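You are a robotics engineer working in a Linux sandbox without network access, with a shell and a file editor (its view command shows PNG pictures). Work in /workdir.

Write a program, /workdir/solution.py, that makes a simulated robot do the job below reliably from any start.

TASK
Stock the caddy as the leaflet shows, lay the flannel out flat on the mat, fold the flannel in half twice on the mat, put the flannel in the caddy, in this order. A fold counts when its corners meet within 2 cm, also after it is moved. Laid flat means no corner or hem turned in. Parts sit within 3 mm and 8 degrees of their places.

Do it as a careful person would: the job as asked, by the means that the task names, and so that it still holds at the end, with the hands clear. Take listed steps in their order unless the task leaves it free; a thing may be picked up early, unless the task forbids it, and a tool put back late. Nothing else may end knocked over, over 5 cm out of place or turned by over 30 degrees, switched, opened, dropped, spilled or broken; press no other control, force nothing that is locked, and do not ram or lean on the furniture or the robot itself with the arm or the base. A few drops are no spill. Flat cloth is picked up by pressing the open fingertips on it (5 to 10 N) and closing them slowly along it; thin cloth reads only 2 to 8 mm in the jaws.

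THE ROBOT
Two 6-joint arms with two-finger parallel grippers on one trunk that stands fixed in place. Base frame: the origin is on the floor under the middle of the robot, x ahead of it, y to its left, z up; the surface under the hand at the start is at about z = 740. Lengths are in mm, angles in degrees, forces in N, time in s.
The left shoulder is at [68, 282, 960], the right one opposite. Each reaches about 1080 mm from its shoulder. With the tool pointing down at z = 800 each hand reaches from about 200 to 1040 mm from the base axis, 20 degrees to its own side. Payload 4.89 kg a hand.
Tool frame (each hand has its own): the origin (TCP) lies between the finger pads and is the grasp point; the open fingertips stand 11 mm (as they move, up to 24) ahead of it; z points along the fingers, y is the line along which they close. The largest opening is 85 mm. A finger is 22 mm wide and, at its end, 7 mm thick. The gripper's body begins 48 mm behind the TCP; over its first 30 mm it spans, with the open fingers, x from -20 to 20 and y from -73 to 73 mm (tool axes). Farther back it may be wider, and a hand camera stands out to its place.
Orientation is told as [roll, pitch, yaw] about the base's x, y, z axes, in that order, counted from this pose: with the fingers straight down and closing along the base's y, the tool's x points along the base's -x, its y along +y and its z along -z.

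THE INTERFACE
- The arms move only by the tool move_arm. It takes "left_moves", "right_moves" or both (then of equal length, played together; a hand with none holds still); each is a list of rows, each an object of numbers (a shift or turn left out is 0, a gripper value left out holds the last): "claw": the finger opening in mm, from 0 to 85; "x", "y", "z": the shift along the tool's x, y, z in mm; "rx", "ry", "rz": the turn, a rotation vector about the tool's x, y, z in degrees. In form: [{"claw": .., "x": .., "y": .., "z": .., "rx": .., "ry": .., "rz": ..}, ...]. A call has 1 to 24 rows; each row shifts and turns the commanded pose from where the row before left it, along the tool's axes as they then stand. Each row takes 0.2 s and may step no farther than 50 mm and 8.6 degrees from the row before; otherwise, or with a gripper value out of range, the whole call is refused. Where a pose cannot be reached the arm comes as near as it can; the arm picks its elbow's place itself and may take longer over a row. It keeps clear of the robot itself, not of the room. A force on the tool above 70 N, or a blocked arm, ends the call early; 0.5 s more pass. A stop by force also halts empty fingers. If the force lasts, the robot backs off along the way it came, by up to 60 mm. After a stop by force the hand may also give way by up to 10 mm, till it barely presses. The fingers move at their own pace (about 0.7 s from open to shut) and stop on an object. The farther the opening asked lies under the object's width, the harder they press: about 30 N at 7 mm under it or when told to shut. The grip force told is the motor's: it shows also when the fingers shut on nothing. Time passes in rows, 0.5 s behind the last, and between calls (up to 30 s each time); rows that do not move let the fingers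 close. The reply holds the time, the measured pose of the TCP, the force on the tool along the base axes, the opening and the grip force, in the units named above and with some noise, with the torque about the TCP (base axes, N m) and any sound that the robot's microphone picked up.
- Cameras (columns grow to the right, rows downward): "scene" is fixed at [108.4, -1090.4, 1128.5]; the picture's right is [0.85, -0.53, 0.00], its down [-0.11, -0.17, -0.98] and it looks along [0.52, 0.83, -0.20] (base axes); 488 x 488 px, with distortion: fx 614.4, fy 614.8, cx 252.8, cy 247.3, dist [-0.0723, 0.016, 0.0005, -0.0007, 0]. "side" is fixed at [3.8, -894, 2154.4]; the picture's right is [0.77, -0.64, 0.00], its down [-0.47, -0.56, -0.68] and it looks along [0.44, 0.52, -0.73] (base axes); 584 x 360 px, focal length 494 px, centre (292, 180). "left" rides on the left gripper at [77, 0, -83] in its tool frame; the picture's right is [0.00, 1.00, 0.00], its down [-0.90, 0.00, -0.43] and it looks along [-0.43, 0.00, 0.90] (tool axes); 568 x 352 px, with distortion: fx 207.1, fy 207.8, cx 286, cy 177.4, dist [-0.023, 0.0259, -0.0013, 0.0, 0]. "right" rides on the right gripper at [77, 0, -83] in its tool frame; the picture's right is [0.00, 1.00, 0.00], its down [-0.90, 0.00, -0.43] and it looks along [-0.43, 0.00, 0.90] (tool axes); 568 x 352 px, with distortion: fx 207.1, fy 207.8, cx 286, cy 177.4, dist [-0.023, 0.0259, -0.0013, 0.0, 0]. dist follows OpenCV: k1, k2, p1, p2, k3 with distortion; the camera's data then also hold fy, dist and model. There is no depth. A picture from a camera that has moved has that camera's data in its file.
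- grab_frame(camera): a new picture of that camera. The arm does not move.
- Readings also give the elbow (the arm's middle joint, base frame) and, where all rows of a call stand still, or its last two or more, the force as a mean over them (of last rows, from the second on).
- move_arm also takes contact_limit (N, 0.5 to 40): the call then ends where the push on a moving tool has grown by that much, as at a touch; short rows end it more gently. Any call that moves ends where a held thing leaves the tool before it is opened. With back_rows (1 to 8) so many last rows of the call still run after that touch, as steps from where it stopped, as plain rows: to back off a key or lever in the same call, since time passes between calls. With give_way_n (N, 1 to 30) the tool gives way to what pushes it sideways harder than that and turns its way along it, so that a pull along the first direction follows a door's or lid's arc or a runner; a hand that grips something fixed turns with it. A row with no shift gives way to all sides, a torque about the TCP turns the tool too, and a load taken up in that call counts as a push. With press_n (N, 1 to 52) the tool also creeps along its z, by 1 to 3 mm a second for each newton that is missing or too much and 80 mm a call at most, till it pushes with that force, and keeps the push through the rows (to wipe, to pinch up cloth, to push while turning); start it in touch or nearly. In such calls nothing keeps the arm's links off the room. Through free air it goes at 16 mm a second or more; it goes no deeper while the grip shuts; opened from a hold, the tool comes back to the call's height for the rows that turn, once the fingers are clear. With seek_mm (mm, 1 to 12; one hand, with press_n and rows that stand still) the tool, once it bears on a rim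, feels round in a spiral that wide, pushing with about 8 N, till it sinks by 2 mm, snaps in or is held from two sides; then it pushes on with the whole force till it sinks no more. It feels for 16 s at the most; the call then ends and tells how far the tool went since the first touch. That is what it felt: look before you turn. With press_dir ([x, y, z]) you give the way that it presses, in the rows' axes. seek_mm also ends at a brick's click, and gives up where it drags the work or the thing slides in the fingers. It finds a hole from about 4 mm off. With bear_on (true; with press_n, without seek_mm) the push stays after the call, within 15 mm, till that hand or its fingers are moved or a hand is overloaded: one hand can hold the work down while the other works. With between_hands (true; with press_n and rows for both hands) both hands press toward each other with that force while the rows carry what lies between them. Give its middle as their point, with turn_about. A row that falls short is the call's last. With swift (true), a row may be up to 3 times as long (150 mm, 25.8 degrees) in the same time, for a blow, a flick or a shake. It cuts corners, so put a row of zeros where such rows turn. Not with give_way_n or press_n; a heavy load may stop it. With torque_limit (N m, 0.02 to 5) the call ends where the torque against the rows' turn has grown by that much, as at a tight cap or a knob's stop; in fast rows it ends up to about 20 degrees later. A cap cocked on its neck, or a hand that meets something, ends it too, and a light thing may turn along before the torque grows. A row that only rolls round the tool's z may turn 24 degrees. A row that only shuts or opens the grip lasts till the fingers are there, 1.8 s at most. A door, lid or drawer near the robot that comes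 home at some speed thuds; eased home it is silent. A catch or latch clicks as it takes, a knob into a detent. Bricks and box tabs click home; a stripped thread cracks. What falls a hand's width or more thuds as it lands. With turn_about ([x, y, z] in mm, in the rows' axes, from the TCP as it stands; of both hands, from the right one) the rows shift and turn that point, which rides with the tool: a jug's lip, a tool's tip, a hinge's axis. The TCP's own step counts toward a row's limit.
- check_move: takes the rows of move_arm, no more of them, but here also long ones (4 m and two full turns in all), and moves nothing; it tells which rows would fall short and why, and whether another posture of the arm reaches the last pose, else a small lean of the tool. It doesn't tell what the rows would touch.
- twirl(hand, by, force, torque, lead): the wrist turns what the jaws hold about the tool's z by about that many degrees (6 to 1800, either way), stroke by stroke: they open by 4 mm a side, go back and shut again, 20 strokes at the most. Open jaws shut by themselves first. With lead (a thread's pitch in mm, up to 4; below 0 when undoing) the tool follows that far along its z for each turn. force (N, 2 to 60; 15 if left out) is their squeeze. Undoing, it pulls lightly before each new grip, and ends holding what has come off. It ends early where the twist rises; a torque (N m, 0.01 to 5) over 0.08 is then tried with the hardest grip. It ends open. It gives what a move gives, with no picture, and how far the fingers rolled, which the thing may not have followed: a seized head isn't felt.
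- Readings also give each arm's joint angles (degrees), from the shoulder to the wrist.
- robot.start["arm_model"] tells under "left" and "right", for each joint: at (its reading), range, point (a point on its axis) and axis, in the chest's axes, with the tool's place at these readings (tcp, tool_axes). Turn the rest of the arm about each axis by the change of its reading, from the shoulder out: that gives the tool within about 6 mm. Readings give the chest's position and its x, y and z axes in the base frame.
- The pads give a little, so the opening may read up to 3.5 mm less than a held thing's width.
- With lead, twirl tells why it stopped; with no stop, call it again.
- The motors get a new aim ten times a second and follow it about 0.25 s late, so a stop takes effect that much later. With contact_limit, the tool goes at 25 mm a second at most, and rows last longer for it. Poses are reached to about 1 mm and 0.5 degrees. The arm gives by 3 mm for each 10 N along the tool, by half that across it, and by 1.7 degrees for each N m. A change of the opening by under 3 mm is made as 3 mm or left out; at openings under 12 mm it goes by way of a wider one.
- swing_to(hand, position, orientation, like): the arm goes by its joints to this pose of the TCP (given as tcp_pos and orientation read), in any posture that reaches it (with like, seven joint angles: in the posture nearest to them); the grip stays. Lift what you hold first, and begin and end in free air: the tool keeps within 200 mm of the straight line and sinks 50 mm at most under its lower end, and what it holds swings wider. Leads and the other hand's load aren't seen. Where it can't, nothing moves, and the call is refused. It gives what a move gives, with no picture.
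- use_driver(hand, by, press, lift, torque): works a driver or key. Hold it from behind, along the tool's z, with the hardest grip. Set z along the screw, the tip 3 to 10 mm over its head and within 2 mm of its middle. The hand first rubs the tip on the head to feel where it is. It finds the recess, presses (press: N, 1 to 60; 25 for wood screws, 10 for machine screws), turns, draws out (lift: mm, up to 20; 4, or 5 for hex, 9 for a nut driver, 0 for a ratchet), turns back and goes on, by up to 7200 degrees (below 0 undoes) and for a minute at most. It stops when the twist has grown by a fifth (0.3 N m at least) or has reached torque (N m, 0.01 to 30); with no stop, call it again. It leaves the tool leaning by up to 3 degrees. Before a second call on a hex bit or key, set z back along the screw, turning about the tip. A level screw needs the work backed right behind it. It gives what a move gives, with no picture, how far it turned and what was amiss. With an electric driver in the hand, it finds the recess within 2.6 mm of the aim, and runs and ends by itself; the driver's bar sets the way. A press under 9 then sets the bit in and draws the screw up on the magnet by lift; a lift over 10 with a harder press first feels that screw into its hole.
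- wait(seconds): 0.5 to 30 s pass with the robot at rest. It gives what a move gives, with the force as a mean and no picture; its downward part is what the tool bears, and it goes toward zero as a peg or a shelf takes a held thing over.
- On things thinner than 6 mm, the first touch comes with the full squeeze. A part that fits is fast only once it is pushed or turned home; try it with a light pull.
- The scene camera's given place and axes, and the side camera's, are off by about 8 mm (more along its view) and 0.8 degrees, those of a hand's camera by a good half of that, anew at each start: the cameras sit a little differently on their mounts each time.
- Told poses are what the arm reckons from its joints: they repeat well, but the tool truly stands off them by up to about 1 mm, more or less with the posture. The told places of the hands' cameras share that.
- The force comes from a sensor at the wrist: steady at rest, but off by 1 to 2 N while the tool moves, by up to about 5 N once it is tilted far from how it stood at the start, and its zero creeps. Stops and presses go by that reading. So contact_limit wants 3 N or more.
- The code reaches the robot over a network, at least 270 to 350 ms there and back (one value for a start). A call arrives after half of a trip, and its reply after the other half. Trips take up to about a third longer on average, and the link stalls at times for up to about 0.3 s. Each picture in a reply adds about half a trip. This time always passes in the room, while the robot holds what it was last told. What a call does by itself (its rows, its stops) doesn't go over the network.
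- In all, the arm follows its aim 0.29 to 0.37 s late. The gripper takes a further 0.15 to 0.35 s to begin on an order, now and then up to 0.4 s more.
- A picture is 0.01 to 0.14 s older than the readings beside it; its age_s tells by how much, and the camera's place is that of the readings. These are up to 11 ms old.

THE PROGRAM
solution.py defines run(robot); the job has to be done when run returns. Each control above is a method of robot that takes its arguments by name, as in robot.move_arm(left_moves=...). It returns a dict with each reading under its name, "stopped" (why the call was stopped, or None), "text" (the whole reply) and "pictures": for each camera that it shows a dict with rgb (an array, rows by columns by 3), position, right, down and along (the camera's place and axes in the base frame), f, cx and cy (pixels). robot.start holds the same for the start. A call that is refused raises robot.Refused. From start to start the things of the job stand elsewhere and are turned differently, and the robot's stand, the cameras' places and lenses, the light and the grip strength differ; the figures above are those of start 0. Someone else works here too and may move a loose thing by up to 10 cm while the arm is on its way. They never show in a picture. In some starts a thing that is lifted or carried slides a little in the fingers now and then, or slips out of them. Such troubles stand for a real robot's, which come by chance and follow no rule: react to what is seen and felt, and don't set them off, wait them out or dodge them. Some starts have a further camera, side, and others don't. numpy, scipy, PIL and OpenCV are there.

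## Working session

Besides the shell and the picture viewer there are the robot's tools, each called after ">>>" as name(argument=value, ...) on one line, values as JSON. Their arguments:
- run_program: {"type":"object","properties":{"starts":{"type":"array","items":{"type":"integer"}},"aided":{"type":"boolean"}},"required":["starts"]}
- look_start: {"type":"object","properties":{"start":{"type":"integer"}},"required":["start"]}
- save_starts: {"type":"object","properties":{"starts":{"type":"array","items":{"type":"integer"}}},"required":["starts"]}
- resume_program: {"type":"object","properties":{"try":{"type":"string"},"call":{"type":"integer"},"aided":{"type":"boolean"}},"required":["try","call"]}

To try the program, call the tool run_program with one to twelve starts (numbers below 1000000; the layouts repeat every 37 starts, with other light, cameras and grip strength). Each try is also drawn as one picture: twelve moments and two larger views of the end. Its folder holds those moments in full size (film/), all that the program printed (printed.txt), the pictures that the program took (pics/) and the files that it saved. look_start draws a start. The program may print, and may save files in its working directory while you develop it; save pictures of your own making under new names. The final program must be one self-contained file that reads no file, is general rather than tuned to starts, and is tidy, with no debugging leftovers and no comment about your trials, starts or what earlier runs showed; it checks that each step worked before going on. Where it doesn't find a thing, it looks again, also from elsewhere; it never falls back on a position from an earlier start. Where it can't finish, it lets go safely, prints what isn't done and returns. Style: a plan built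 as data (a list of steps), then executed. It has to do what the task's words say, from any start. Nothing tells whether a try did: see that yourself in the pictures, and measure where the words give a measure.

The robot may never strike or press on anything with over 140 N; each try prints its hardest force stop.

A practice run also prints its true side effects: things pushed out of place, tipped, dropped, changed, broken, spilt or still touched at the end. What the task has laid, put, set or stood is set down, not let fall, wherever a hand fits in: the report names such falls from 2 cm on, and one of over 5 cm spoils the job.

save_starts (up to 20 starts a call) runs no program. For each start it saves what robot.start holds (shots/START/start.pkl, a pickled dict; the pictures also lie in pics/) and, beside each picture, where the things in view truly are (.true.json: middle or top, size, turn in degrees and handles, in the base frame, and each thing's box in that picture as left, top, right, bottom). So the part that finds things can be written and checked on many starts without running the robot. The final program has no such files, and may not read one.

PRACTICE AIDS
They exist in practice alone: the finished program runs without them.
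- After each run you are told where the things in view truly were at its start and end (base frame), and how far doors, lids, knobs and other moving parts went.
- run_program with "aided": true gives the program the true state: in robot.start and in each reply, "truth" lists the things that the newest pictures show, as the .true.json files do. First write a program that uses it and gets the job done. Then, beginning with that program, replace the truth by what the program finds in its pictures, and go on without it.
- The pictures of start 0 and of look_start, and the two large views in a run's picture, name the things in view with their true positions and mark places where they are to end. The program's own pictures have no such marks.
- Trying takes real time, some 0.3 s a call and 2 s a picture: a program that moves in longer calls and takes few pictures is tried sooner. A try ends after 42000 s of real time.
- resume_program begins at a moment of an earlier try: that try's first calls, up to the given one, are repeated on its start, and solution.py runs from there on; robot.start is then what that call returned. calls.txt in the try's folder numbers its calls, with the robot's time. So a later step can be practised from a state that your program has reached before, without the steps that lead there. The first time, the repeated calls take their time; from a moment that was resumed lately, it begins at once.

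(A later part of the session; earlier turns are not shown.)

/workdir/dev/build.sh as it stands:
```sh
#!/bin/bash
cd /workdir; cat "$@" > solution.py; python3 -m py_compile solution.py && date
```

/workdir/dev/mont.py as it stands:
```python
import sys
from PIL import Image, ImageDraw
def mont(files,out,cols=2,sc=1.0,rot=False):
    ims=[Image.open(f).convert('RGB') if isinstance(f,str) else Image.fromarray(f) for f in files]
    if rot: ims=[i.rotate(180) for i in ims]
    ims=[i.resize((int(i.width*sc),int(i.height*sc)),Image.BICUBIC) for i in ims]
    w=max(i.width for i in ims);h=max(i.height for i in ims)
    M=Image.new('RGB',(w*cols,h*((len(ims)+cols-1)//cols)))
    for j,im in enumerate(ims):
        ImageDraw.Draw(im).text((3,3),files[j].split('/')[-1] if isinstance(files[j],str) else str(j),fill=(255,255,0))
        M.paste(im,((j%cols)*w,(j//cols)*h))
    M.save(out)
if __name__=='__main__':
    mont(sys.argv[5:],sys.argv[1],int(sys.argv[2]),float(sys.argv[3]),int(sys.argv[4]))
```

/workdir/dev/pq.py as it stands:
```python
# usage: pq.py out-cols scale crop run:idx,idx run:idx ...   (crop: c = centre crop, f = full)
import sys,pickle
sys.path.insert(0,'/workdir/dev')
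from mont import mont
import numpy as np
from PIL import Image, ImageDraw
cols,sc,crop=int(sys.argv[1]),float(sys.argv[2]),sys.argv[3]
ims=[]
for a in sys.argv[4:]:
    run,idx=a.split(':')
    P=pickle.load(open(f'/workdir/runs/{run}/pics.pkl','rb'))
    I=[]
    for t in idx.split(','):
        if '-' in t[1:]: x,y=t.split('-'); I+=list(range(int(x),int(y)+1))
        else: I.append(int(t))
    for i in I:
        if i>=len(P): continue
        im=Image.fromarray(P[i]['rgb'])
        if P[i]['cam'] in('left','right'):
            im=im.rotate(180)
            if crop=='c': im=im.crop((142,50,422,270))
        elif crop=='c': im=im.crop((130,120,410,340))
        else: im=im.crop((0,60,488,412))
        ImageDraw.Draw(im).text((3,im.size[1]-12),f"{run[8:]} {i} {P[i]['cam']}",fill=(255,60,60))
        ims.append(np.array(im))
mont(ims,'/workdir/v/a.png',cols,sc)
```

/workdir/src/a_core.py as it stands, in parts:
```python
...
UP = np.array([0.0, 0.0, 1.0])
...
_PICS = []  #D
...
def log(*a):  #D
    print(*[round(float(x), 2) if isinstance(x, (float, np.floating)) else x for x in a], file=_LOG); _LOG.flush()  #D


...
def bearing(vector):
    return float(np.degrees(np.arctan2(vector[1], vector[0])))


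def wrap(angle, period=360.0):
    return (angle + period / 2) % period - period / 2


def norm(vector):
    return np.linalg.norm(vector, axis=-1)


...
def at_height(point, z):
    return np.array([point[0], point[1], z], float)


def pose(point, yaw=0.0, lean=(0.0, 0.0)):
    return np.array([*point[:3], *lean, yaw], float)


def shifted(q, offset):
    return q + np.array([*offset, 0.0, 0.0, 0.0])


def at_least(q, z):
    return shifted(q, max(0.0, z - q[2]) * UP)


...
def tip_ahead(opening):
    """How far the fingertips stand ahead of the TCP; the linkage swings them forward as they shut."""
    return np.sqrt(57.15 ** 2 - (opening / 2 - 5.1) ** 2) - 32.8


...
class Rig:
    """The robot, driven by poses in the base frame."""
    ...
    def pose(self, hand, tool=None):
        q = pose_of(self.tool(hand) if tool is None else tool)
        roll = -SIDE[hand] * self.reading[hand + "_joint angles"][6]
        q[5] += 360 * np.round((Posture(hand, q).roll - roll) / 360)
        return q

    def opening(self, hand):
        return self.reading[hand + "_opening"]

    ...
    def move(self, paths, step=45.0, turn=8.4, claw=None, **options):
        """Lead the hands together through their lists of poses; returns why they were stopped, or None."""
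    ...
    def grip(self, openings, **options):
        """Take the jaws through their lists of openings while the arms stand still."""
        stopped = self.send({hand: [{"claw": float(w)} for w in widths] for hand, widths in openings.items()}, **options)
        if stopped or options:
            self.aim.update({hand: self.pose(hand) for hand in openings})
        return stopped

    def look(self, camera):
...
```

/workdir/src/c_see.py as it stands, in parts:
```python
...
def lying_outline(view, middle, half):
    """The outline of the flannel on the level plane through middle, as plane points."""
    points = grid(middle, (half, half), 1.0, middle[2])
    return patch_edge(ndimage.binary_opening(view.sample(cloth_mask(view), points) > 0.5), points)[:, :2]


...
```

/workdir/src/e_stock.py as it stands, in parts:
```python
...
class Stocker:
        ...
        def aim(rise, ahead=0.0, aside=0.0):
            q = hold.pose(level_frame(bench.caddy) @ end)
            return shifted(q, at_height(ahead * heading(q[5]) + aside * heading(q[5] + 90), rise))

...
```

View /workdir/v/a.png

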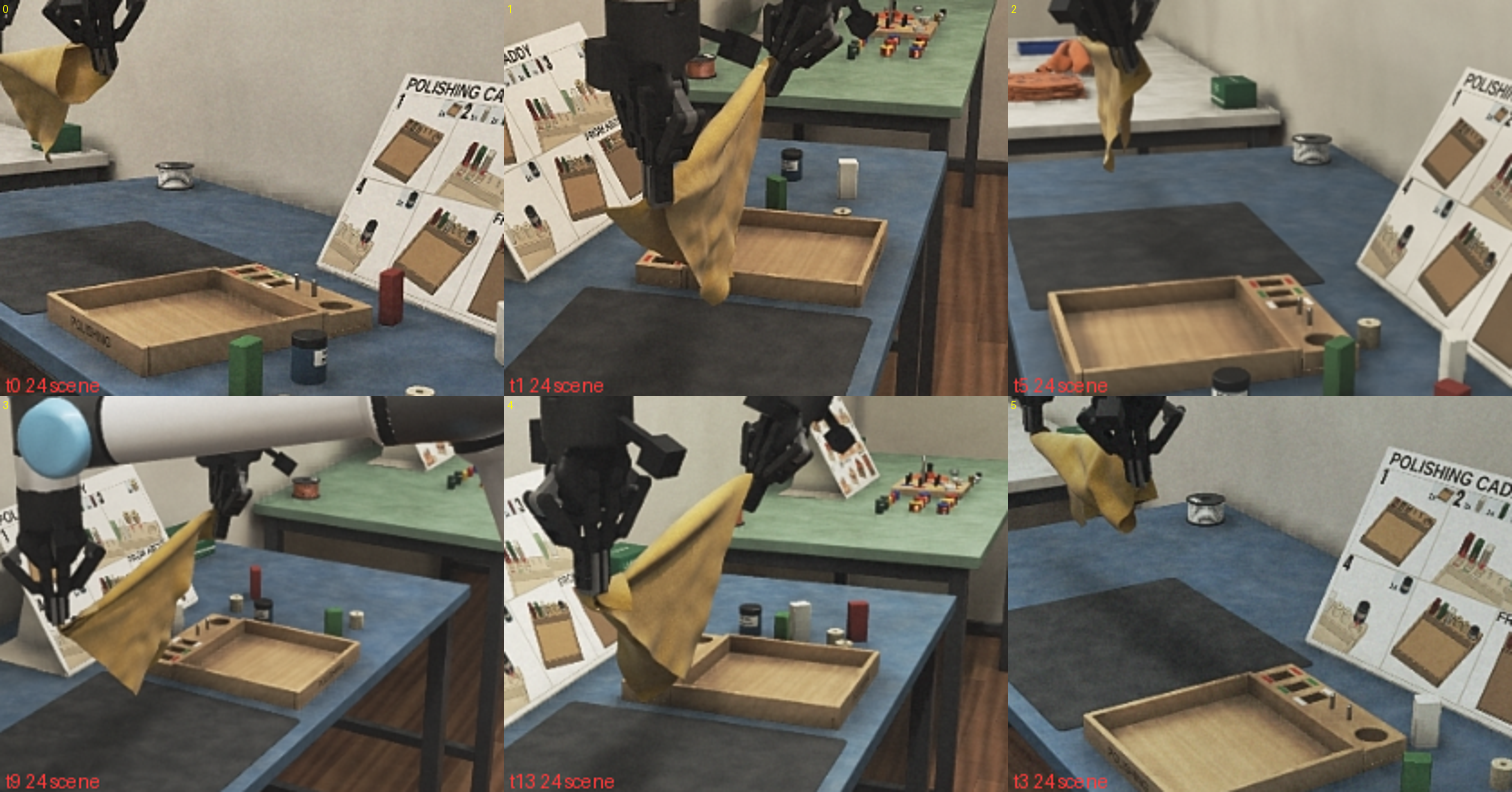

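```bash
cd /workdir && cat > dev/exp6.py <<'E'


def truth_of(rig, cam="left"):
    rig.look(cam)
    fl = [t for t in _PICS[-1]["truth"] if t["name"] == "flannel"]
    return np.array(fl[0]["own_corners"]) if fl else None


def named(cs):
    return [c[:2].astype(float) for c in (cs[np.argmin(cs @ [1, 1, 0])], cs[np.argmin(cs @ [1, -1, 0])], cs[np.argmax(cs @ [1, -1, 0])], cs[np.argmax(cs @ [1, 1, 0])])]


def run(robot):
    robot.start.update(robot.wait(seconds=0.5))
    try:
        job(Rig(robot))
    finally:
        pickle.dump(_PICS, open("pics.pkl", "wb"))


def trial(rig, name, p, along, inward, outer, inner, yaw0, force=7.0, steps=(), hand="left", hold=6):
    """outer, inner: pad faces, measured inward from the hem"""
    log("TRIAL", name, outer, inner, force)
    W = inner - outer
    yaw = yaw0 + wrap(bearing(along) - yaw0, 180)
    def at(p, rise): return pose(at_height(p + (inner + outer) / 2 * inward, 745 + tip_ahead(W) + rise), yaw)
    rig.move({hand: [at_least(rig.aim[hand], 830), at(p, 60)]}, claw={hand: W})
    rig.grip({hand: [85]})
    o = lying_outline(rig.look(hand), at_height(p, 744), 90)
    near = o[(np.abs((o - p) @ along) < 8) & (norm(o - p) < 30)]
    p = p + np.median((near - p) @ inward) * inward
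    rig.move({hand: [at(p, 45), at(p, 35), at(p, 25), at(p, 12), at(p, 4)]}, claw={hand: W})
    for w in steps:
        rig.grip({hand: [w + (W - w) * (w == steps[0])] * 3 + [w]} if w == steps[0] else {hand: [w, w]}, press_n=force)
        rig.look(hand)
    rig.grip({hand: [0, 0] if steps else [W, W, W, W / 2, 0, 0]}, press_n=force)
    rig.look(hand)
    q = rig.aim[hand]
    rig.move({hand: [shifted(q, 25 * UP), shifted(q, at_height(25 * inward, 50))]})
    log("HELD", name, rig.opening(hand))
    if rig.opening(hand) > 0.6:
        rig.robot.wait(seconds=hold)
        rig.look(hand)
        rig.move({hand: [shifted(q, at_height(-3 * inward, 5))]}, step=25)
    rig.grip({hand: [30]})
    rig.move({hand: [shifted(q, 50 * UP)]}, claw={hand: 85} if 0 else None)
    return truth_of(rig, hand)


def job(rig):
    rig.mounts["left"] = np.array([7.46, 2.62, -0.79, 0.47, -0.32, 0.49])
    rig.grip({"left": [40], "right": [40]})
    rig.move({"left": [shifted(rig.aim["left"], (-20, 20, 60))], "right": [shifted(rig.aim["right"], (-20, -20, 80))]})
    rig.move({"right": [pose((560, -200, 950))]})
    nr, nl, fr, fl = named(truth_of(rig))
    X, Y = np.eye(2)
    nr, nl, fr, fl = named(trial(rig, "a", nr + 9 * X, X, Y, -4, 30, 0, steps=(26, 18, 10)))
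    nr, nl, fr, fl = named(trial(rig, "b", 0.6 * nr + 0.4 * fr, X, Y, -4, 20, 0))
    nr, nl, fr, fl = named(trial(rig, "c", 0.3 * nr + 0.7 * fr, X, Y, -4, 42, 0, steps=(34, 22, 10)))
    nr, nl, fr, fl = named(trial(rig, "d", 0.6 * nl + 0.4 * fl, X, -Y, 5, 45, 0))
    nr, nl, fr, fl = named(trial(rig, "e", 0.3 * nl + 0.7 * fl, X, -Y, -4, 28, 0, force=4.0))
    rig.move({"left": [pose((790, 290, 1000))]}, claw={"left": 85})
    rig.look("left")
E
dev/build.sh src/a_core.py src/b_fit.py src/d_bench.py src/c_see.py dev/exp6.py
```

```text
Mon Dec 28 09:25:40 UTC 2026
```

>>> resume_program(try="007_start1", call=51, aided=true)

```text
start 1: the program ran to its end; ended at 268 s after 84 calls; force stops 0; side effects: none; picture: runs/017_start1/film.png
truly, at the start (base frame, mm): red compound stick middle [997.0, -211.0, 771.0], turned 40.0 degrees; green compound stick middle [843.0, -218.0, 771.0], turned 55.0 degrees; white compound stick middle [751.0, -326.0, 771.0], turned 105.0 degrees; felt drum middle [999.0, -302.0, 754.0], turned 20.0 degrees; felt drum middle [736.0, -191.0, 754.0], turned 3.0 degrees; polish pot middle [859.0, -400.0, 764.0], turned 156.0 degrees; flannel middle [847.0, 331.0, 765.0], its own corners [[851.0, 435.0, 763.0], [825.0, 343.0, 743.0], [818.0, 210.0, 743.0], [904.0, 341.0, 743.0]], 18% lying open; mat top [833.0, 305.0, 742.0], turned -90.0 degrees; caddy top [781.0, -40.0, 746.0], turned -90.0 degrees
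truly, at the end (base frame, mm): red compound stick middle [997.0, -211.0, 771.0], turned 40.0 degrees; green compound stick middle [843.0, -218.0, 771.0], turned 55.0 degrees; white compound stick middle [751.0, -326.0, 771.0], turned 105.0 degrees; felt drum middle [999.0, -302.0, 754.0], turned 20.0 degrees; felt drum middle [736.0, -191.0, 754.0], turned 3.0 degrees; polish pot middle [859.0, -400.0, 764.0], turned 156.0 degrees; flannel middle [786.0, 287.0, 749.0], its own corners [[660.0, 151.0, 743.0], [686.0, 423.0, 759.0], [874.0, 403.0, 745.0], [881.0, 152.0, 746.0]], 76% lying open; mat top [833.0, 305.0, 742.0], turned -90.0 degrees; caddy top [781.0, -40.0, 746.0], turned -90.0 degrees; polishing caddy middle [813.0, -40.0, 764.0], turned -90.0 degrees
```

```bash
cd /workdir; grep -E "TRIAL|HELD|press|pic" runs/017_start1/log.txt | cut -c1-150 | sed -E "s/\{'press_n': (...)\}/\1/"; python3 dev/pq.py 6 0.95 c 017_start1:1-23
```

```text
   pic 0 left [[631, 133, 741], [650, 429, 767], [937, 441, 752], [944, 132, 746]] 767.0 0.98
TRIAL a -4 30 7.0
   pic 1 left [[631, 133, 741], [650, 429, 767], [937, 441, 752], [944, 132, 746]] 767.0 0.98
   t 123.8 w 18 n 4 7.0  L [640.2 158.8 767.   -0.4   0.5  -0.3] F[-1.5  0.6  7.7] o25.7 g2.4
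   pic 2 left [[631, 137, 742], [650, 428, 768], [937, 441, 752], [944, 132, 746]] 768.0 0.98
   t 126.2 w 17 n 2 7.0  L [640.2 159.1 767.4  -0.2   0.3  -0.3] F[-0.9 -0.8  7.5] o16.4 g2.3
   pic 3 left [[631, 142, 742], [647, 427, 767], [937, 441, 752], [944, 132, 746]] 767.0 0.98
   t 128.5 w 18 n 2 7.0  L [640.4 158.7 767.5  -0.2   0.8  -0.3] F[-1.5 -0.5  7.1] o9.6 g1.8
   pic 4 left [[632, 145, 742], [646, 423, 767], [936, 442, 752], [944, 132, 746]] 767.0 0.97
   t 135.2 w 68 n 2 7.0  L [640.5 158.4 767.3  -0.5   0.5  -0.4] F[-2.  -1.2  8.7] o2.8 g10.2
   pic 5 left [[631, 146, 742], [645, 423, 766], [936, 442, 752], [944, 132, 746]] 766.0 0.97
HELD a 2.8
   pic 6 left [[630, 180, 777], [645, 423, 767], [936, 442, 752], [936, 131, 746]] 802.0 0.91
   pic 7 left [[632, 157, 742], [645, 423, 766], [936, 442, 752], [937, 131, 746]] 769.0 0.92
TRIAL b -4 20 7.0
   pic 8 left [[632, 157, 742], [645, 423, 766], [936, 442, 752], [937, 131, 746]] 769.0 0.92
   t 160.4 w 46 n 6 7.0  L [752.8 172.6 767.4   0.3  -0.3   0.3] F[ 0.3 -2.8  6.9] o8.4 g27.6
   pic 9 left [[637, 156, 743], [645, 423, 766], [936, 442, 752], [937, 131, 746]] 768.0 0.92
HELD b 8.4
   pic 10 left [[662, 156, 743], [645, 424, 766], [936, 442, 752], [914, 136, 746]] 807.0 0.86
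   pic 11 left [[662, 156, 743], [646, 423, 766], [936, 441, 752], [915, 136, 746]] 770.0 0.89
TRIAL c -4 42 7.0
   pic 12 left [[662, 156, 743], [646, 423, 766], [936, 441, 752], [915, 136, 746]] 770.0 0.89
   t 183.5 w 27 n 4 7.0  L [839.7 179.1 766.    0.2   0.4  -0.1] F[-1.4  0.2  7.5] o34.1 g2.9
   pic 13 left [[663, 156, 743], [647, 423, 766], [934, 437, 753], [913, 136, 746]] 770.0 0.88
   t 186.0 w 13 n 2 7.0  L [840.1 179.6 767.    0.    0.4  -0.1] F[0.7 2.2 6.5] o21.1 g2.6
   pic 14 left [[665, 152, 743], [651, 422, 765], [935, 432, 753], [908, 135, 745]] 770.0 0.85
   t 188.5 w 25 n 2 7.0  L [840.  179.6 767.2   0.1   0.5  -0.2] F[0.2 1.8 6.5] o11.2 g5.2
   pic 15 left [[665, 152, 743], [654, 420, 765], [936, 426, 752], [901, 134, 745]] 770.0 0.85
   t 190.8 w 24 n 2 7.0  L [840.  179.7 767.2  -0.2   0.5  -0.2] F[0.5 1.8 6.5] o6.8 g20.1
   pic 16 left [[664, 152, 743], [654, 420, 765], [936, 426, 752], [900, 134, 745]] 769.0 0.85
HELD c 3.1
   pic 17 left [[660, 152, 743], [654, 420, 765], [936, 426, 752], [864, 156, 759]] 813.0 0.8
   pic 18 left [[660, 151, 743], [655, 419, 765], [939, 419, 752], [866, 153, 746]] 772.0 0.83
TRIAL d 5 45 7.0
   pic 19 left [[660, 151, 743], [655, 419, 765], [939, 419, 752], [866, 153, 746]] 772.0 0.83
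   t 222.1 w 72 n 6 7.0  L [768.6 403.4 767.7  -0.    0.1   0.1] F[-0.9  2.7  6.9] o2.8 g5.1
   pic 20 left [[660, 151, 743], [655, 428, 760], [943, 425, 753], [866, 153, 746]] 771.0 0.83
HELD d 2.5
   pic 21 left [[660, 151, 743], [682, 425, 760], [923, 428, 751], [866, 153, 746]] 801.0 0.76
   pic 22 left [[660, 151, 743], [686, 422, 759], [923, 427, 753], [866, 153, 746]] 771.0 0.77
TRIAL e -4 28 4.0
   pic 23 left [[660, 151, 743], [686, 422, 759], [923, 427, 753], [866, 153, 746]] 771.0 0.77
   t 250.4 w 85 n 6 4.0  L [852.5 398.6 767.4   0.3  -0.   -0.2] F[1.  1.3 4.7] o2.5 g30.1
   pic 24 left [[660, 151, 743], [687, 423, 759], [913, 438, 756], [876, 151, 746]] 772.0 0.78
HELD e 2.5
   pic 25 left [[660, 151, 743], [686, 424, 758], [879, 407, 746], [877, 152, 746]] 813.0 0.73
   pic 26 left [[660, 151, 743], [686, 423, 759], [874, 403, 745], [881, 152, 746]] 772.0 0.76
   pic 27 left [[660, 151, 743], [686, 423, 759], [874, 403, 745], [881, 152, 746]] 772.0 0.76
```

View /workdir/v/a.png

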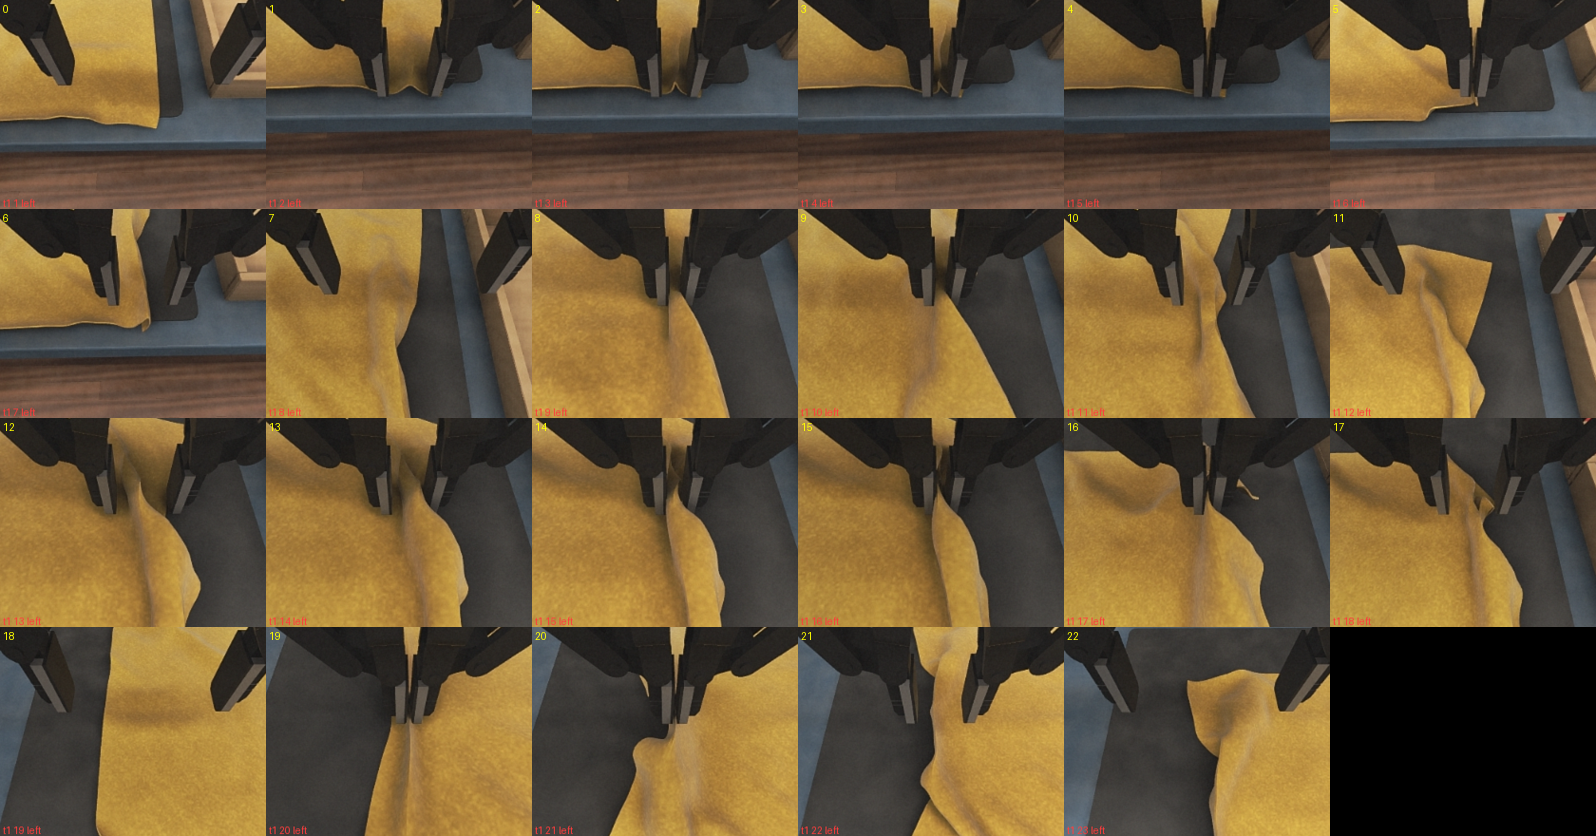

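```bash
cd /workdir && grep -E "pic (2[6-9]|3[0-2])|stretch" runs/016_start3/log.txt | cut -c1-120; python3 dev/pq.py 3 0.9 f 016_start3:28,29,30,31 016_start17:0,12
```

```text
   pic 26 left [[613, 41, 743], [588, 54, 742], [700, 305, 745], [741, 293, 751]] 806.0 0.36
   pic 27 left [[613, 41, 743], [588, 54, 742], [707, 301, 745], [743, 290, 750]] 806.0 0.37
stretch 250.0 0.0
stretch 255.0 0.2
stretch 260.0 -0.0
stretch 265.0 0.05
stretch 270.0 0.1
stretch 275.0 0.2
stretch 280.0 0.25
stretch 285.0 0.25
stretch 290.0 0.25
stretch 295.0 0.5
stretch 300.0 0.45
stretch 305.0 0.75
   pic 28 scene [[803, 43, 1051], [762, 0, 895], [781, 241, 791], [798, 340, 1076]] 1118.0 0.15
   pic 29 left [[643, 36, 746], [801, 4, 745], [909, 256, 743], [620, 340, 754]] 794.0 0.71
   pic 30 right [[643, 36, 746], [801, 4, 745], [909, 256, 743], [620, 340, 754]] 794.0 0.71
   pic 31 left [[656, 44, 751], [801, 4, 745], [909, 256, 743], [616, 342, 759]] 767.0 0.74
   pic 32 left [[656, 44, 751], [801, 4, 745], [909, 256, 743], [616, 342, 759]] 767.0 0.74
```

View /workdir/v/a.png

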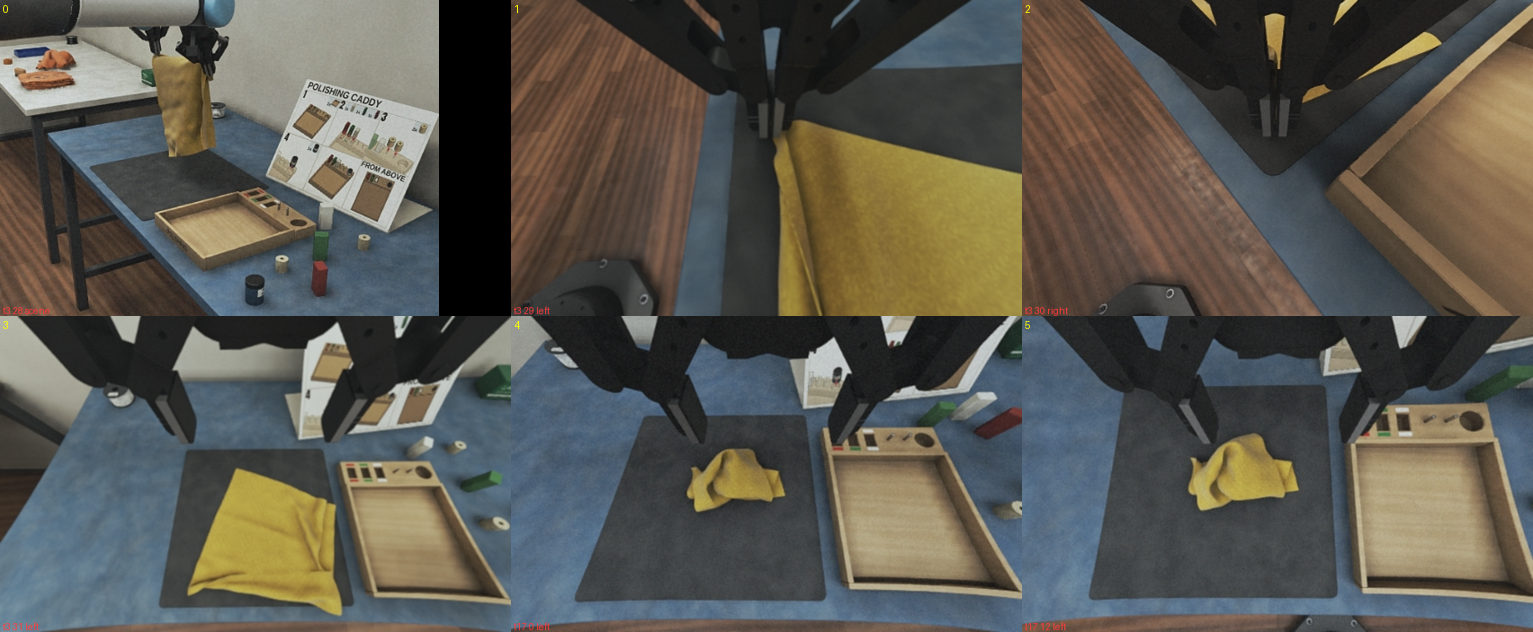

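```bash
cd /workdir; wc -l src/*.py dev/*.py; cat src/a_core.py
```

```text
   341 src/a_core.py
   151 src/b_fit.py
    88 src/c_see.py
   303 src/d_bench.py
   321 src/e_stock.py
   291 src/f_fold.py
    70 dev/base0.py
    13 dev/cam.py
   165 dev/exp1.py
    34 dev/exp2.py
     9 dev/exp3.py
    14 dev/exp4.py
    17 dev/exp5.py
    63 dev/exp6.py
    23 dev/lib.py
    14 dev/mont.py
    11 dev/ov.py
    22 dev/pm.py
    26 dev/pq.py
    19 dev/pz.py
    18 dev/t1.py
    20 dev/t10.py
    30 dev/t11.py
     9 dev/t12.py
    19 dev/t13.py
    24 dev/t14.py
    27 dev/t15.py
     7 dev/t16.py
     9 dev/t17.py
    12 dev/t18.py
    42 dev/t2.py
    19 dev/t20.py
     8 dev/t21.py
    18 dev/t22.py
    28 dev/t3.py
    15 dev/t4.py
    20 dev/t5.py
    41 dev/t6.py
    18 dev/t7.py
    29 dev/t8.py
    20 dev/t9.py
    66 dev/xc.py
    12 dev/zc.py
  2506 total
"""Stock the polishing caddy, then spread the flannel, fold it twice and put it in the caddy.

Lengths are in mm, angles in degrees, places in the base frame. A hand's pose is the vector
[x, y, z, lean_x, lean_y, yaw]: the tool is turned by yaw about the vertical and then leant, so
that the fingers point toward (lean_x, lean_y) by as many degrees as that vector is long.
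"""
import itertools
from functools import cached_property, lru_cache
from typing import NamedTuple
import pickle, time  #D

import cv2
import numpy as np
from scipy import ndimage, optimize
from scipy.spatial.transform import Rotation

HANDS = ("left", "right")
UP = np.array([0.0, 0.0, 1.0])
TOOL_DOWN = np.diag([-1.0, 1.0, -1.0])
PAD_WIDTH = 22.0
_LOG = open("log.txt", "w")  #D
_PICS = []  #D
np.set_printoptions(precision=1, suppress=True, linewidth=200)  #D
def log(*a):  #D
    print(*[round(float(x), 2) if isinstance(x, (float, np.floating)) else x for x in a], file=_LOG); _LOG.flush()  #D


class Mishap(Exception):
    """A thing is not where it was thought to be; a new look and a new try may help."""


class Failed(Exception):
    """A step could not be done."""


# ---------------------------------------------------------------- geometry

def heading(angle):
    return np.array([np.cos(np.radians(angle)), np.sin(np.radians(angle))])


def bearing(vector):
    return float(np.degrees(np.arctan2(vector[1], vector[0])))


def wrap(angle, period=360.0):
    return (angle + period / 2) % period - period / 2


def norm(vector):
    return np.linalg.norm(vector, axis=-1)


def unit(vector):
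    return np.asarray(vector, float) / max(norm(vector), 1e-9)


def across(vector):
    """The plane vector turned a quarter turn to the left."""
    return np.array([-vector[1], vector[0]])


def at_height(point, z):
    return np.array([point[0], point[1], z], float)


def pose(point, yaw=0.0, lean=(0.0, 0.0)):
    return np.array([*point[:3], *lean, yaw], float)


def shifted(q, offset):
    return q + np.array([*offset, 0.0, 0.0, 0.0])


def at_least(q, z):
    return shifted(q, max(0.0, z - q[2]) * UP)


def lean_matrix(lean):
    return Rotation.from_rotvec([lean[1], -lean[0], 0.0], degrees=True).as_matrix()


def tool_axes(q):
    return lean_matrix(q[3:5]) @ turn_matrix("z", q[5]) @ TOOL_DOWN


def downward(q):
    """The downward direction in the tool's axes."""
    return (-tool_axes(q)[2]).tolist()


def turn_matrix(axis, angle):
    return Rotation.from_euler(axis, angle, degrees=True).as_matrix()


def frame(point, axes=np.eye(3)):
    return np.block([[axes, np.array(point, float)[:, None]], [np.zeros((1, 3)), np.ones((1, 1))]])


def level_frame(place, z=0.0):
    """The frame at a place [x, y, yaw] of the table."""
    return frame(at_height(place, z), turn_matrix("z", place[2]))


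def carried(matrix, points):
    return np.asarray(points, float) @ matrix[:3, :3].T + matrix[:3, 3]


def pose_of(tool):
    """The pose of a hand whose tool has this frame."""
    lean = unit(tool[:2, 2]) * np.degrees(np.arccos(np.clip(-tool[2, 2], -1, 1)))
    return pose(tool[:3, 3], bearing((lean_matrix(lean).T @ tool[:3, :3] @ TOOL_DOWN)[:, 0]), lean)


def tip_ahead(opening):
    """How far the fingertips stand ahead of the TCP; the linkage swings them forward as they shut."""
    return np.sqrt(57.15 ** 2 - (opening / 2 - 5.1) ** 2) - 32.8


# ---------------------------------------------------------------- the arms

SIDE = {"left": 1.0, "right": -1.0}
UPPER_ARM, FOREARM, WRIST_SIDE, WRIST_AHEAD, WRIST_TO_TCP = 425.0, 392.0, 134.0, 100.0, 242.0


def shoulder(hand):
    return np.array([60.0, 420.0 * SIDE[hand], 960.0])


class Posture:
    """Where the joints of an arm lie for a pose of its hand."""

    def __init__(self, hand, q):
        axes, base, side = tool_axes(q), shoulder(hand), SIDE[hand]
        self.wrist = q[:3] - WRIST_TO_TCP * axes[:, 2]
        flat = (self.wrist - base)[:2]
        self.azimuth = bearing(flat) + side * np.degrees(np.arcsin(min(1.0, WRIST_SIDE / norm(flat))))
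        ahead, normal = at_height(heading(self.azimuth), 0), at_height(heading(self.azimuth + 90), 0)
        link = np.cross(axes[:, 2], normal)
        self.regular = norm(link)
        link = unit(link)
        self.inner_wrist = self.wrist - WRIST_AHEAD * link
        self.forearm_end = self.inner_wrist + side * WRIST_SIDE * normal
        out, rise = (self.forearm_end - base) @ ahead, self.forearm_end[2] - base[2]
        span = np.hypot(out, rise)
        self.spare = min(UPPER_ARM + FOREARM - span, span - 200.0)
        cosine = (UPPER_ARM ** 2 + span ** 2 - FOREARM ** 2) / (2 * UPPER_ARM * span)
        lift = np.arctan2(rise, out) + np.arccos(np.clip(cosine, -1, 1))
        self.elbow = base + UPPER_ARM * (np.cos(lift) * ahead + np.sin(lift) * UP)
        self.roll = np.degrees(np.arctan2(np.cross(-link, axes[:, 0]) @ axes[:, 2], -link @ axes[:, 0]))
        self.roll += 360 * np.round((self.azimuth - q[5] - self.roll) / 360)

    def underside(self):
        """Points under the wrist's joints."""
        disc = np.insert(45 * heading(np.arange(0, 360, 45)).T, 2, -62, axis=1)
        return np.vstack([joint + disc for joint in (self.wrist, self.inner_wrist, self.forearm_end)])

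    def fine(self, spare=10.0):
        return self.spare >= spare and abs(self.roll) <= 170 and self.regular > 0.3


def leant_to_reach(hand, point, yaw, ahead=0.0, toward=None, least=0.0):
    """The pose with this point so far ahead of the TCP, and with the smallest lean that the arm reaches.

    It leans away from the shoulder, or else along the bearing toward."""
    if toward is None:
        toward = bearing(point - shoulder(hand))
    for tilt in np.arange(least, 75.0, 2.0):
        q = pose(point, yaw, tilt * heading(toward))
        q = shifted(q, -ahead * tool_axes(q)[:, 2])
        if Posture(hand, q).spare >= 10:
            break
    return q


# ---------------------------------------------------------------- pictures

class View:
    """A picture of a hand's camera, with the camera's frame and lens and with the frame and opening of the hand."""

    def __init__(self, data, hand, tool, opening):
        self.rgb, self.hand, self.tool, self.opening = data["rgb"].astype(np.float32), hand, tool, opening
        self.told = frame(data["position"], Rotation.from_matrix(np.column_stack([data["right"], data["down"], data["along"]])).as_matrix())
        self.lens = np.array([[data["f"], 0, data["cx"]], [0, data.get("fy", data["f"]), data["cy"]], [0, 0, 1]], float)
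        self.dist = np.array(data.get("dist", np.zeros(5)), float)
        self.mount(np.zeros(6))

    @cached_property
    def tones(self):
        """For each pixel: log red over green, log blue over green, and log green."""
        red, green, blue = np.moveaxis(np.log(cv2.GaussianBlur(self.rgb, (0, 0), 0.6) + 2), -1, 0)
        return np.stack([red - green, blue - green, green], -1)

    def mount(self, error):
        """Correct the told place by the shift and the turn with which the camera sits on its mount."""
        self.position = carried(self.told, error[:3])
        self.axes = self.told[:3, :3] @ Rotation.from_rotvec(error[3:], degrees=True).as_matrix()

    def shows(self, points):
        """Which of the points lie within the picture and not behind the fingers."""
        pixels = self.project(points)
        inside = (pixels > 4).all(-1) & (pixels < np.array(self.rgb.shape[1::-1]) - 5).all(-1)
        eye, ray = (self.position - self.tool[:3, 3]) @ self.tool[:3, :3], (np.asarray(points, float) - self.position) @ self.tool[:3, :3]
        _, y, z = np.moveaxis(eye + ray * (eye[0] - PAD_WIDTH / 2) / np.maximum(-ray[..., :1], 1e-6), -1, 0)
        behind = tip_ahead(self.opening) + 4 - z
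        between = (np.abs(y) < 0.85 * self.opening / 2 - 3) & (z > -35)
        return inside & ((behind < 0) | between | (np.abs(y) > self.opening / 2 + 14 + behind))

    def project(self, points):
        """Pixels of the points; far outside the picture for those that the camera cannot see."""
        local = (np.asarray(points, float) - self.position) @ self.axes
        depth = np.maximum(local[..., 2], 1e-3)
        x, y = local[..., 0] / depth, local[..., 1] / depth
        r2 = np.minimum(x * x + y * y, 4.0)
        k1, k2, p1, p2, k3 = self.dist
        gain = 1 + r2 * (k1 + r2 * (k2 + r2 * k3))
        u = x * gain + 2 * p1 * x * y + p2 * (r2 + 2 * x * x)
        v = y * gain + p1 * (r2 + 2 * y * y) + 2 * p2 * x * y
        pixels = np.stack([u, v], -1) * self.lens.diagonal()[:2] + self.lens[:2, 2]
        return np.where(r2[..., None] < 4.0, pixels, -1000.0)

    def rays(self, pixels):
        pixels = np.asarray(pixels, float)
        ideal = cv2.undistortPoints(pixels.reshape(-1, 1, 2), self.lens, self.dist).reshape(-1, 2)
        rays = np.column_stack([ideal, np.ones(len(ideal))]) @ self.axes.T
        return (rays / norm(rays)[:, None]).reshape(*pixels.shape[:-1], 3)

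    def on_plane(self, pixels, point, normal=UP):
        rays = self.rays(pixels)
        return self.position + rays * (((point - self.position) @ normal) / (rays @ normal))[..., None]

    def sample(self, image, points, outside=0.0):
        """The image's values at the pixels where a two-dimensional array of points appears."""
        pixels = self.project(points).astype(np.float32)
        return cv2.remap(image.astype(np.float32), pixels[..., 0], pixels[..., 1], cv2.INTER_LINEAR,
                         borderMode=cv2.BORDER_CONSTANT, borderValue=(outside,) * 3)

    def edge_strength(self, lines):
        """How fast the colour changes along these lines of pixels; changes of shade count less."""
        slope = slopes(self.rgb, lines)
        return norm(slope - 0.6 * slope.mean(axis=-1, keepdims=True))


def slopes(image, lines):
    return ndimage.gaussian_filter1d(cv2.remap(image, lines[..., 0], lines[..., 1], cv2.INTER_CUBIC), 1.5, axis=1, order=1, mode="nearest")


def triangulate(eyes, points):
    """The place where the lines from the eyes through the points meet, and the widest miss."""
    rejections = [np.eye(3) - np.outer(d, d) for d in (unit(point - eye) for eye, point in zip(eyes, points))]
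    place = np.linalg.solve(sum(rejections), sum(r @ eye for r, eye in zip(rejections, eyes)))
    return place, max(norm(r @ (place - eye)) for r, eye in zip(rejections, eyes))


# ---------------------------------------------------------------- the robot

class Rig:
    """The robot, driven by poses in the base frame."""

    def __init__(self, robot):
        self.robot = robot
        self.reading = robot.start
        self.aim = {hand: self.pose(hand) for hand in HANDS}
        self.mounts = {hand: np.zeros(6) for hand in HANDS}
        self.eyes = {}

    def tool(self, hand):
        axes = Rotation.from_euler("xyz", self.reading[hand + "_orientation"], degrees=True).as_matrix() @ TOOL_DOWN
        return frame(self.reading[hand + "_tcp_pos"], axes)

    def pose(self, hand, tool=None):
        q = pose_of(self.tool(hand) if tool is None else tool)
        roll = -SIDE[hand] * self.reading[hand + "_joint angles"][6]
        q[5] += 360 * np.round((Posture(hand, q).roll - roll) / 360)
        return q

    def opening(self, hand):
        return self.reading[hand + "_opening"]

    def force(self, hand):
        return np.array(self.reading[hand + "_ft_force"], float)

    def send(self, rows, **options):
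        """One call of move_arm; returns why it was stopped, or None."""
        t0 = time.time()  #D
        self.reading = self.robot.move_arm(**{hand + "_moves": moves for hand, moves in rows.items()}, **options)
        log("   t", self.reading["t"], "w", round(time.time() - t0), "n", len(list(rows.values())[0]), options or "", (self.reading["stopped"] or "")[:150], *[f"{h[0].upper()} {self.pose(h)} F{self.force(h)} o{self.opening(h)} g{self.reading[h + '_grasp_force']}" for h in rows])  #D
        return self.reading["stopped"]

    def move(self, paths, step=45.0, turn=8.4, claw=None, **options):
        """Lead the hands together through their lists of poses; returns why they were stopped, or None."""
        paths = {hand: np.vstack([self.aim[hand], path]) for hand, path in paths.items()}
        legs = np.array([np.diff(path, axis=0) for path in paths.values()])
        turn /= 1 + max(norm(path[:, 3:5]).max() for path in paths.values()) / 200
        counts = np.maximum(norm(legs[..., :3]) / step, norm(legs[..., 3:]) / turn).max(axis=0)
        counts = np.maximum(np.ceil(counts - 1e-6), 1).astype(int)
        marks = np.concatenate([[0]] + [leg + np.arange(1, n + 1) / n for leg, n in enumerate(counts)])
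        rows = {}
        for hand, path in paths.items():
            poses = np.column_stack([np.interp(marks, np.arange(len(path)), column) for column in path.T])
            rows[hand] = [row_between(a, b) for a, b in zip(poses, poses[1:])]
            if claw and hand in claw:
                rows[hand][0]["claw"] = float(claw[hand])
        calls = int(np.ceil((len(marks) - 1) / 24))
        size = int(np.ceil((len(marks) - 1) / calls))
        for first in range(0, len(marks) - 1, size):
            stopped = self.send({hand: moves[first:first + size] for hand, moves in rows.items()}, **options)
            if stopped:
                break
        for hand, path in paths.items():
            now = self.pose(hand)
            astray = norm((now - path[-1])[:3]) > 5 or norm((now - path[-1])[3:]) > 2
            if astray and not stopped: log("   ASTRAY", hand, path[-1], [l for l in self.reading["text"].split("\n") if ":" not in l[:25]])  #D
            self.aim[hand] = now if stopped or astray or "press_n" in options else path[-1]
        return stopped

    def grip(self, openings, **options):
        """Take the jaws through their lists of openings while the arms stand still."""
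        stopped = self.send({hand: [{"claw": float(w)} for w in widths] for hand, widths in openings.items()}, **options)
        if stopped or options:
            self.aim.update({hand: self.pose(hand) for hand in openings})
        return stopped

    def look(self, camera):
        reply = self.robot.grab_frame(camera=camera)
        hand = camera if camera in HANDS else "left"
        view = View(reply["pictures"][camera], hand, self.tool(hand), self.opening(hand))
        view.mount(self.mounts.get(camera, np.zeros(6)))
        if camera in self.eyes:
            view.tool = view.told @ np.linalg.inv(self.eyes[hand])
            self.aim[hand] = self.pose(hand, view.tool)
        view.index = len(_PICS); _PICS.append(dict(reply["pictures"][camera], cam=camera, mount=self.mounts.get(camera), tool=view.tool, truth=reply.get("truth"), reading={k: v for k, v in self.reading.items() if k.startswith(HANDS) or k == "t"}))  #D
        fl = [t for t in reply.get("truth") or [] if t["name"] == "flannel"]  #D
        log("   pic", view.index, camera, *([np.array(fl[0]["own_corners"]).astype(int).tolist(), fl[0]["top_z"], fl[0]["lies_open"]] if fl else []))  #D
        return view


def row_between(a, b):
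    axes = tool_axes(a)
    turn = Rotation.from_matrix(axes.T @ tool_axes(b)).as_rotvec(degrees=True)
    return dict(zip(("x", "y", "z", "rx", "ry", "rz"), map(float, [*axes.T @ (b - a)[:3], *turn])))
```

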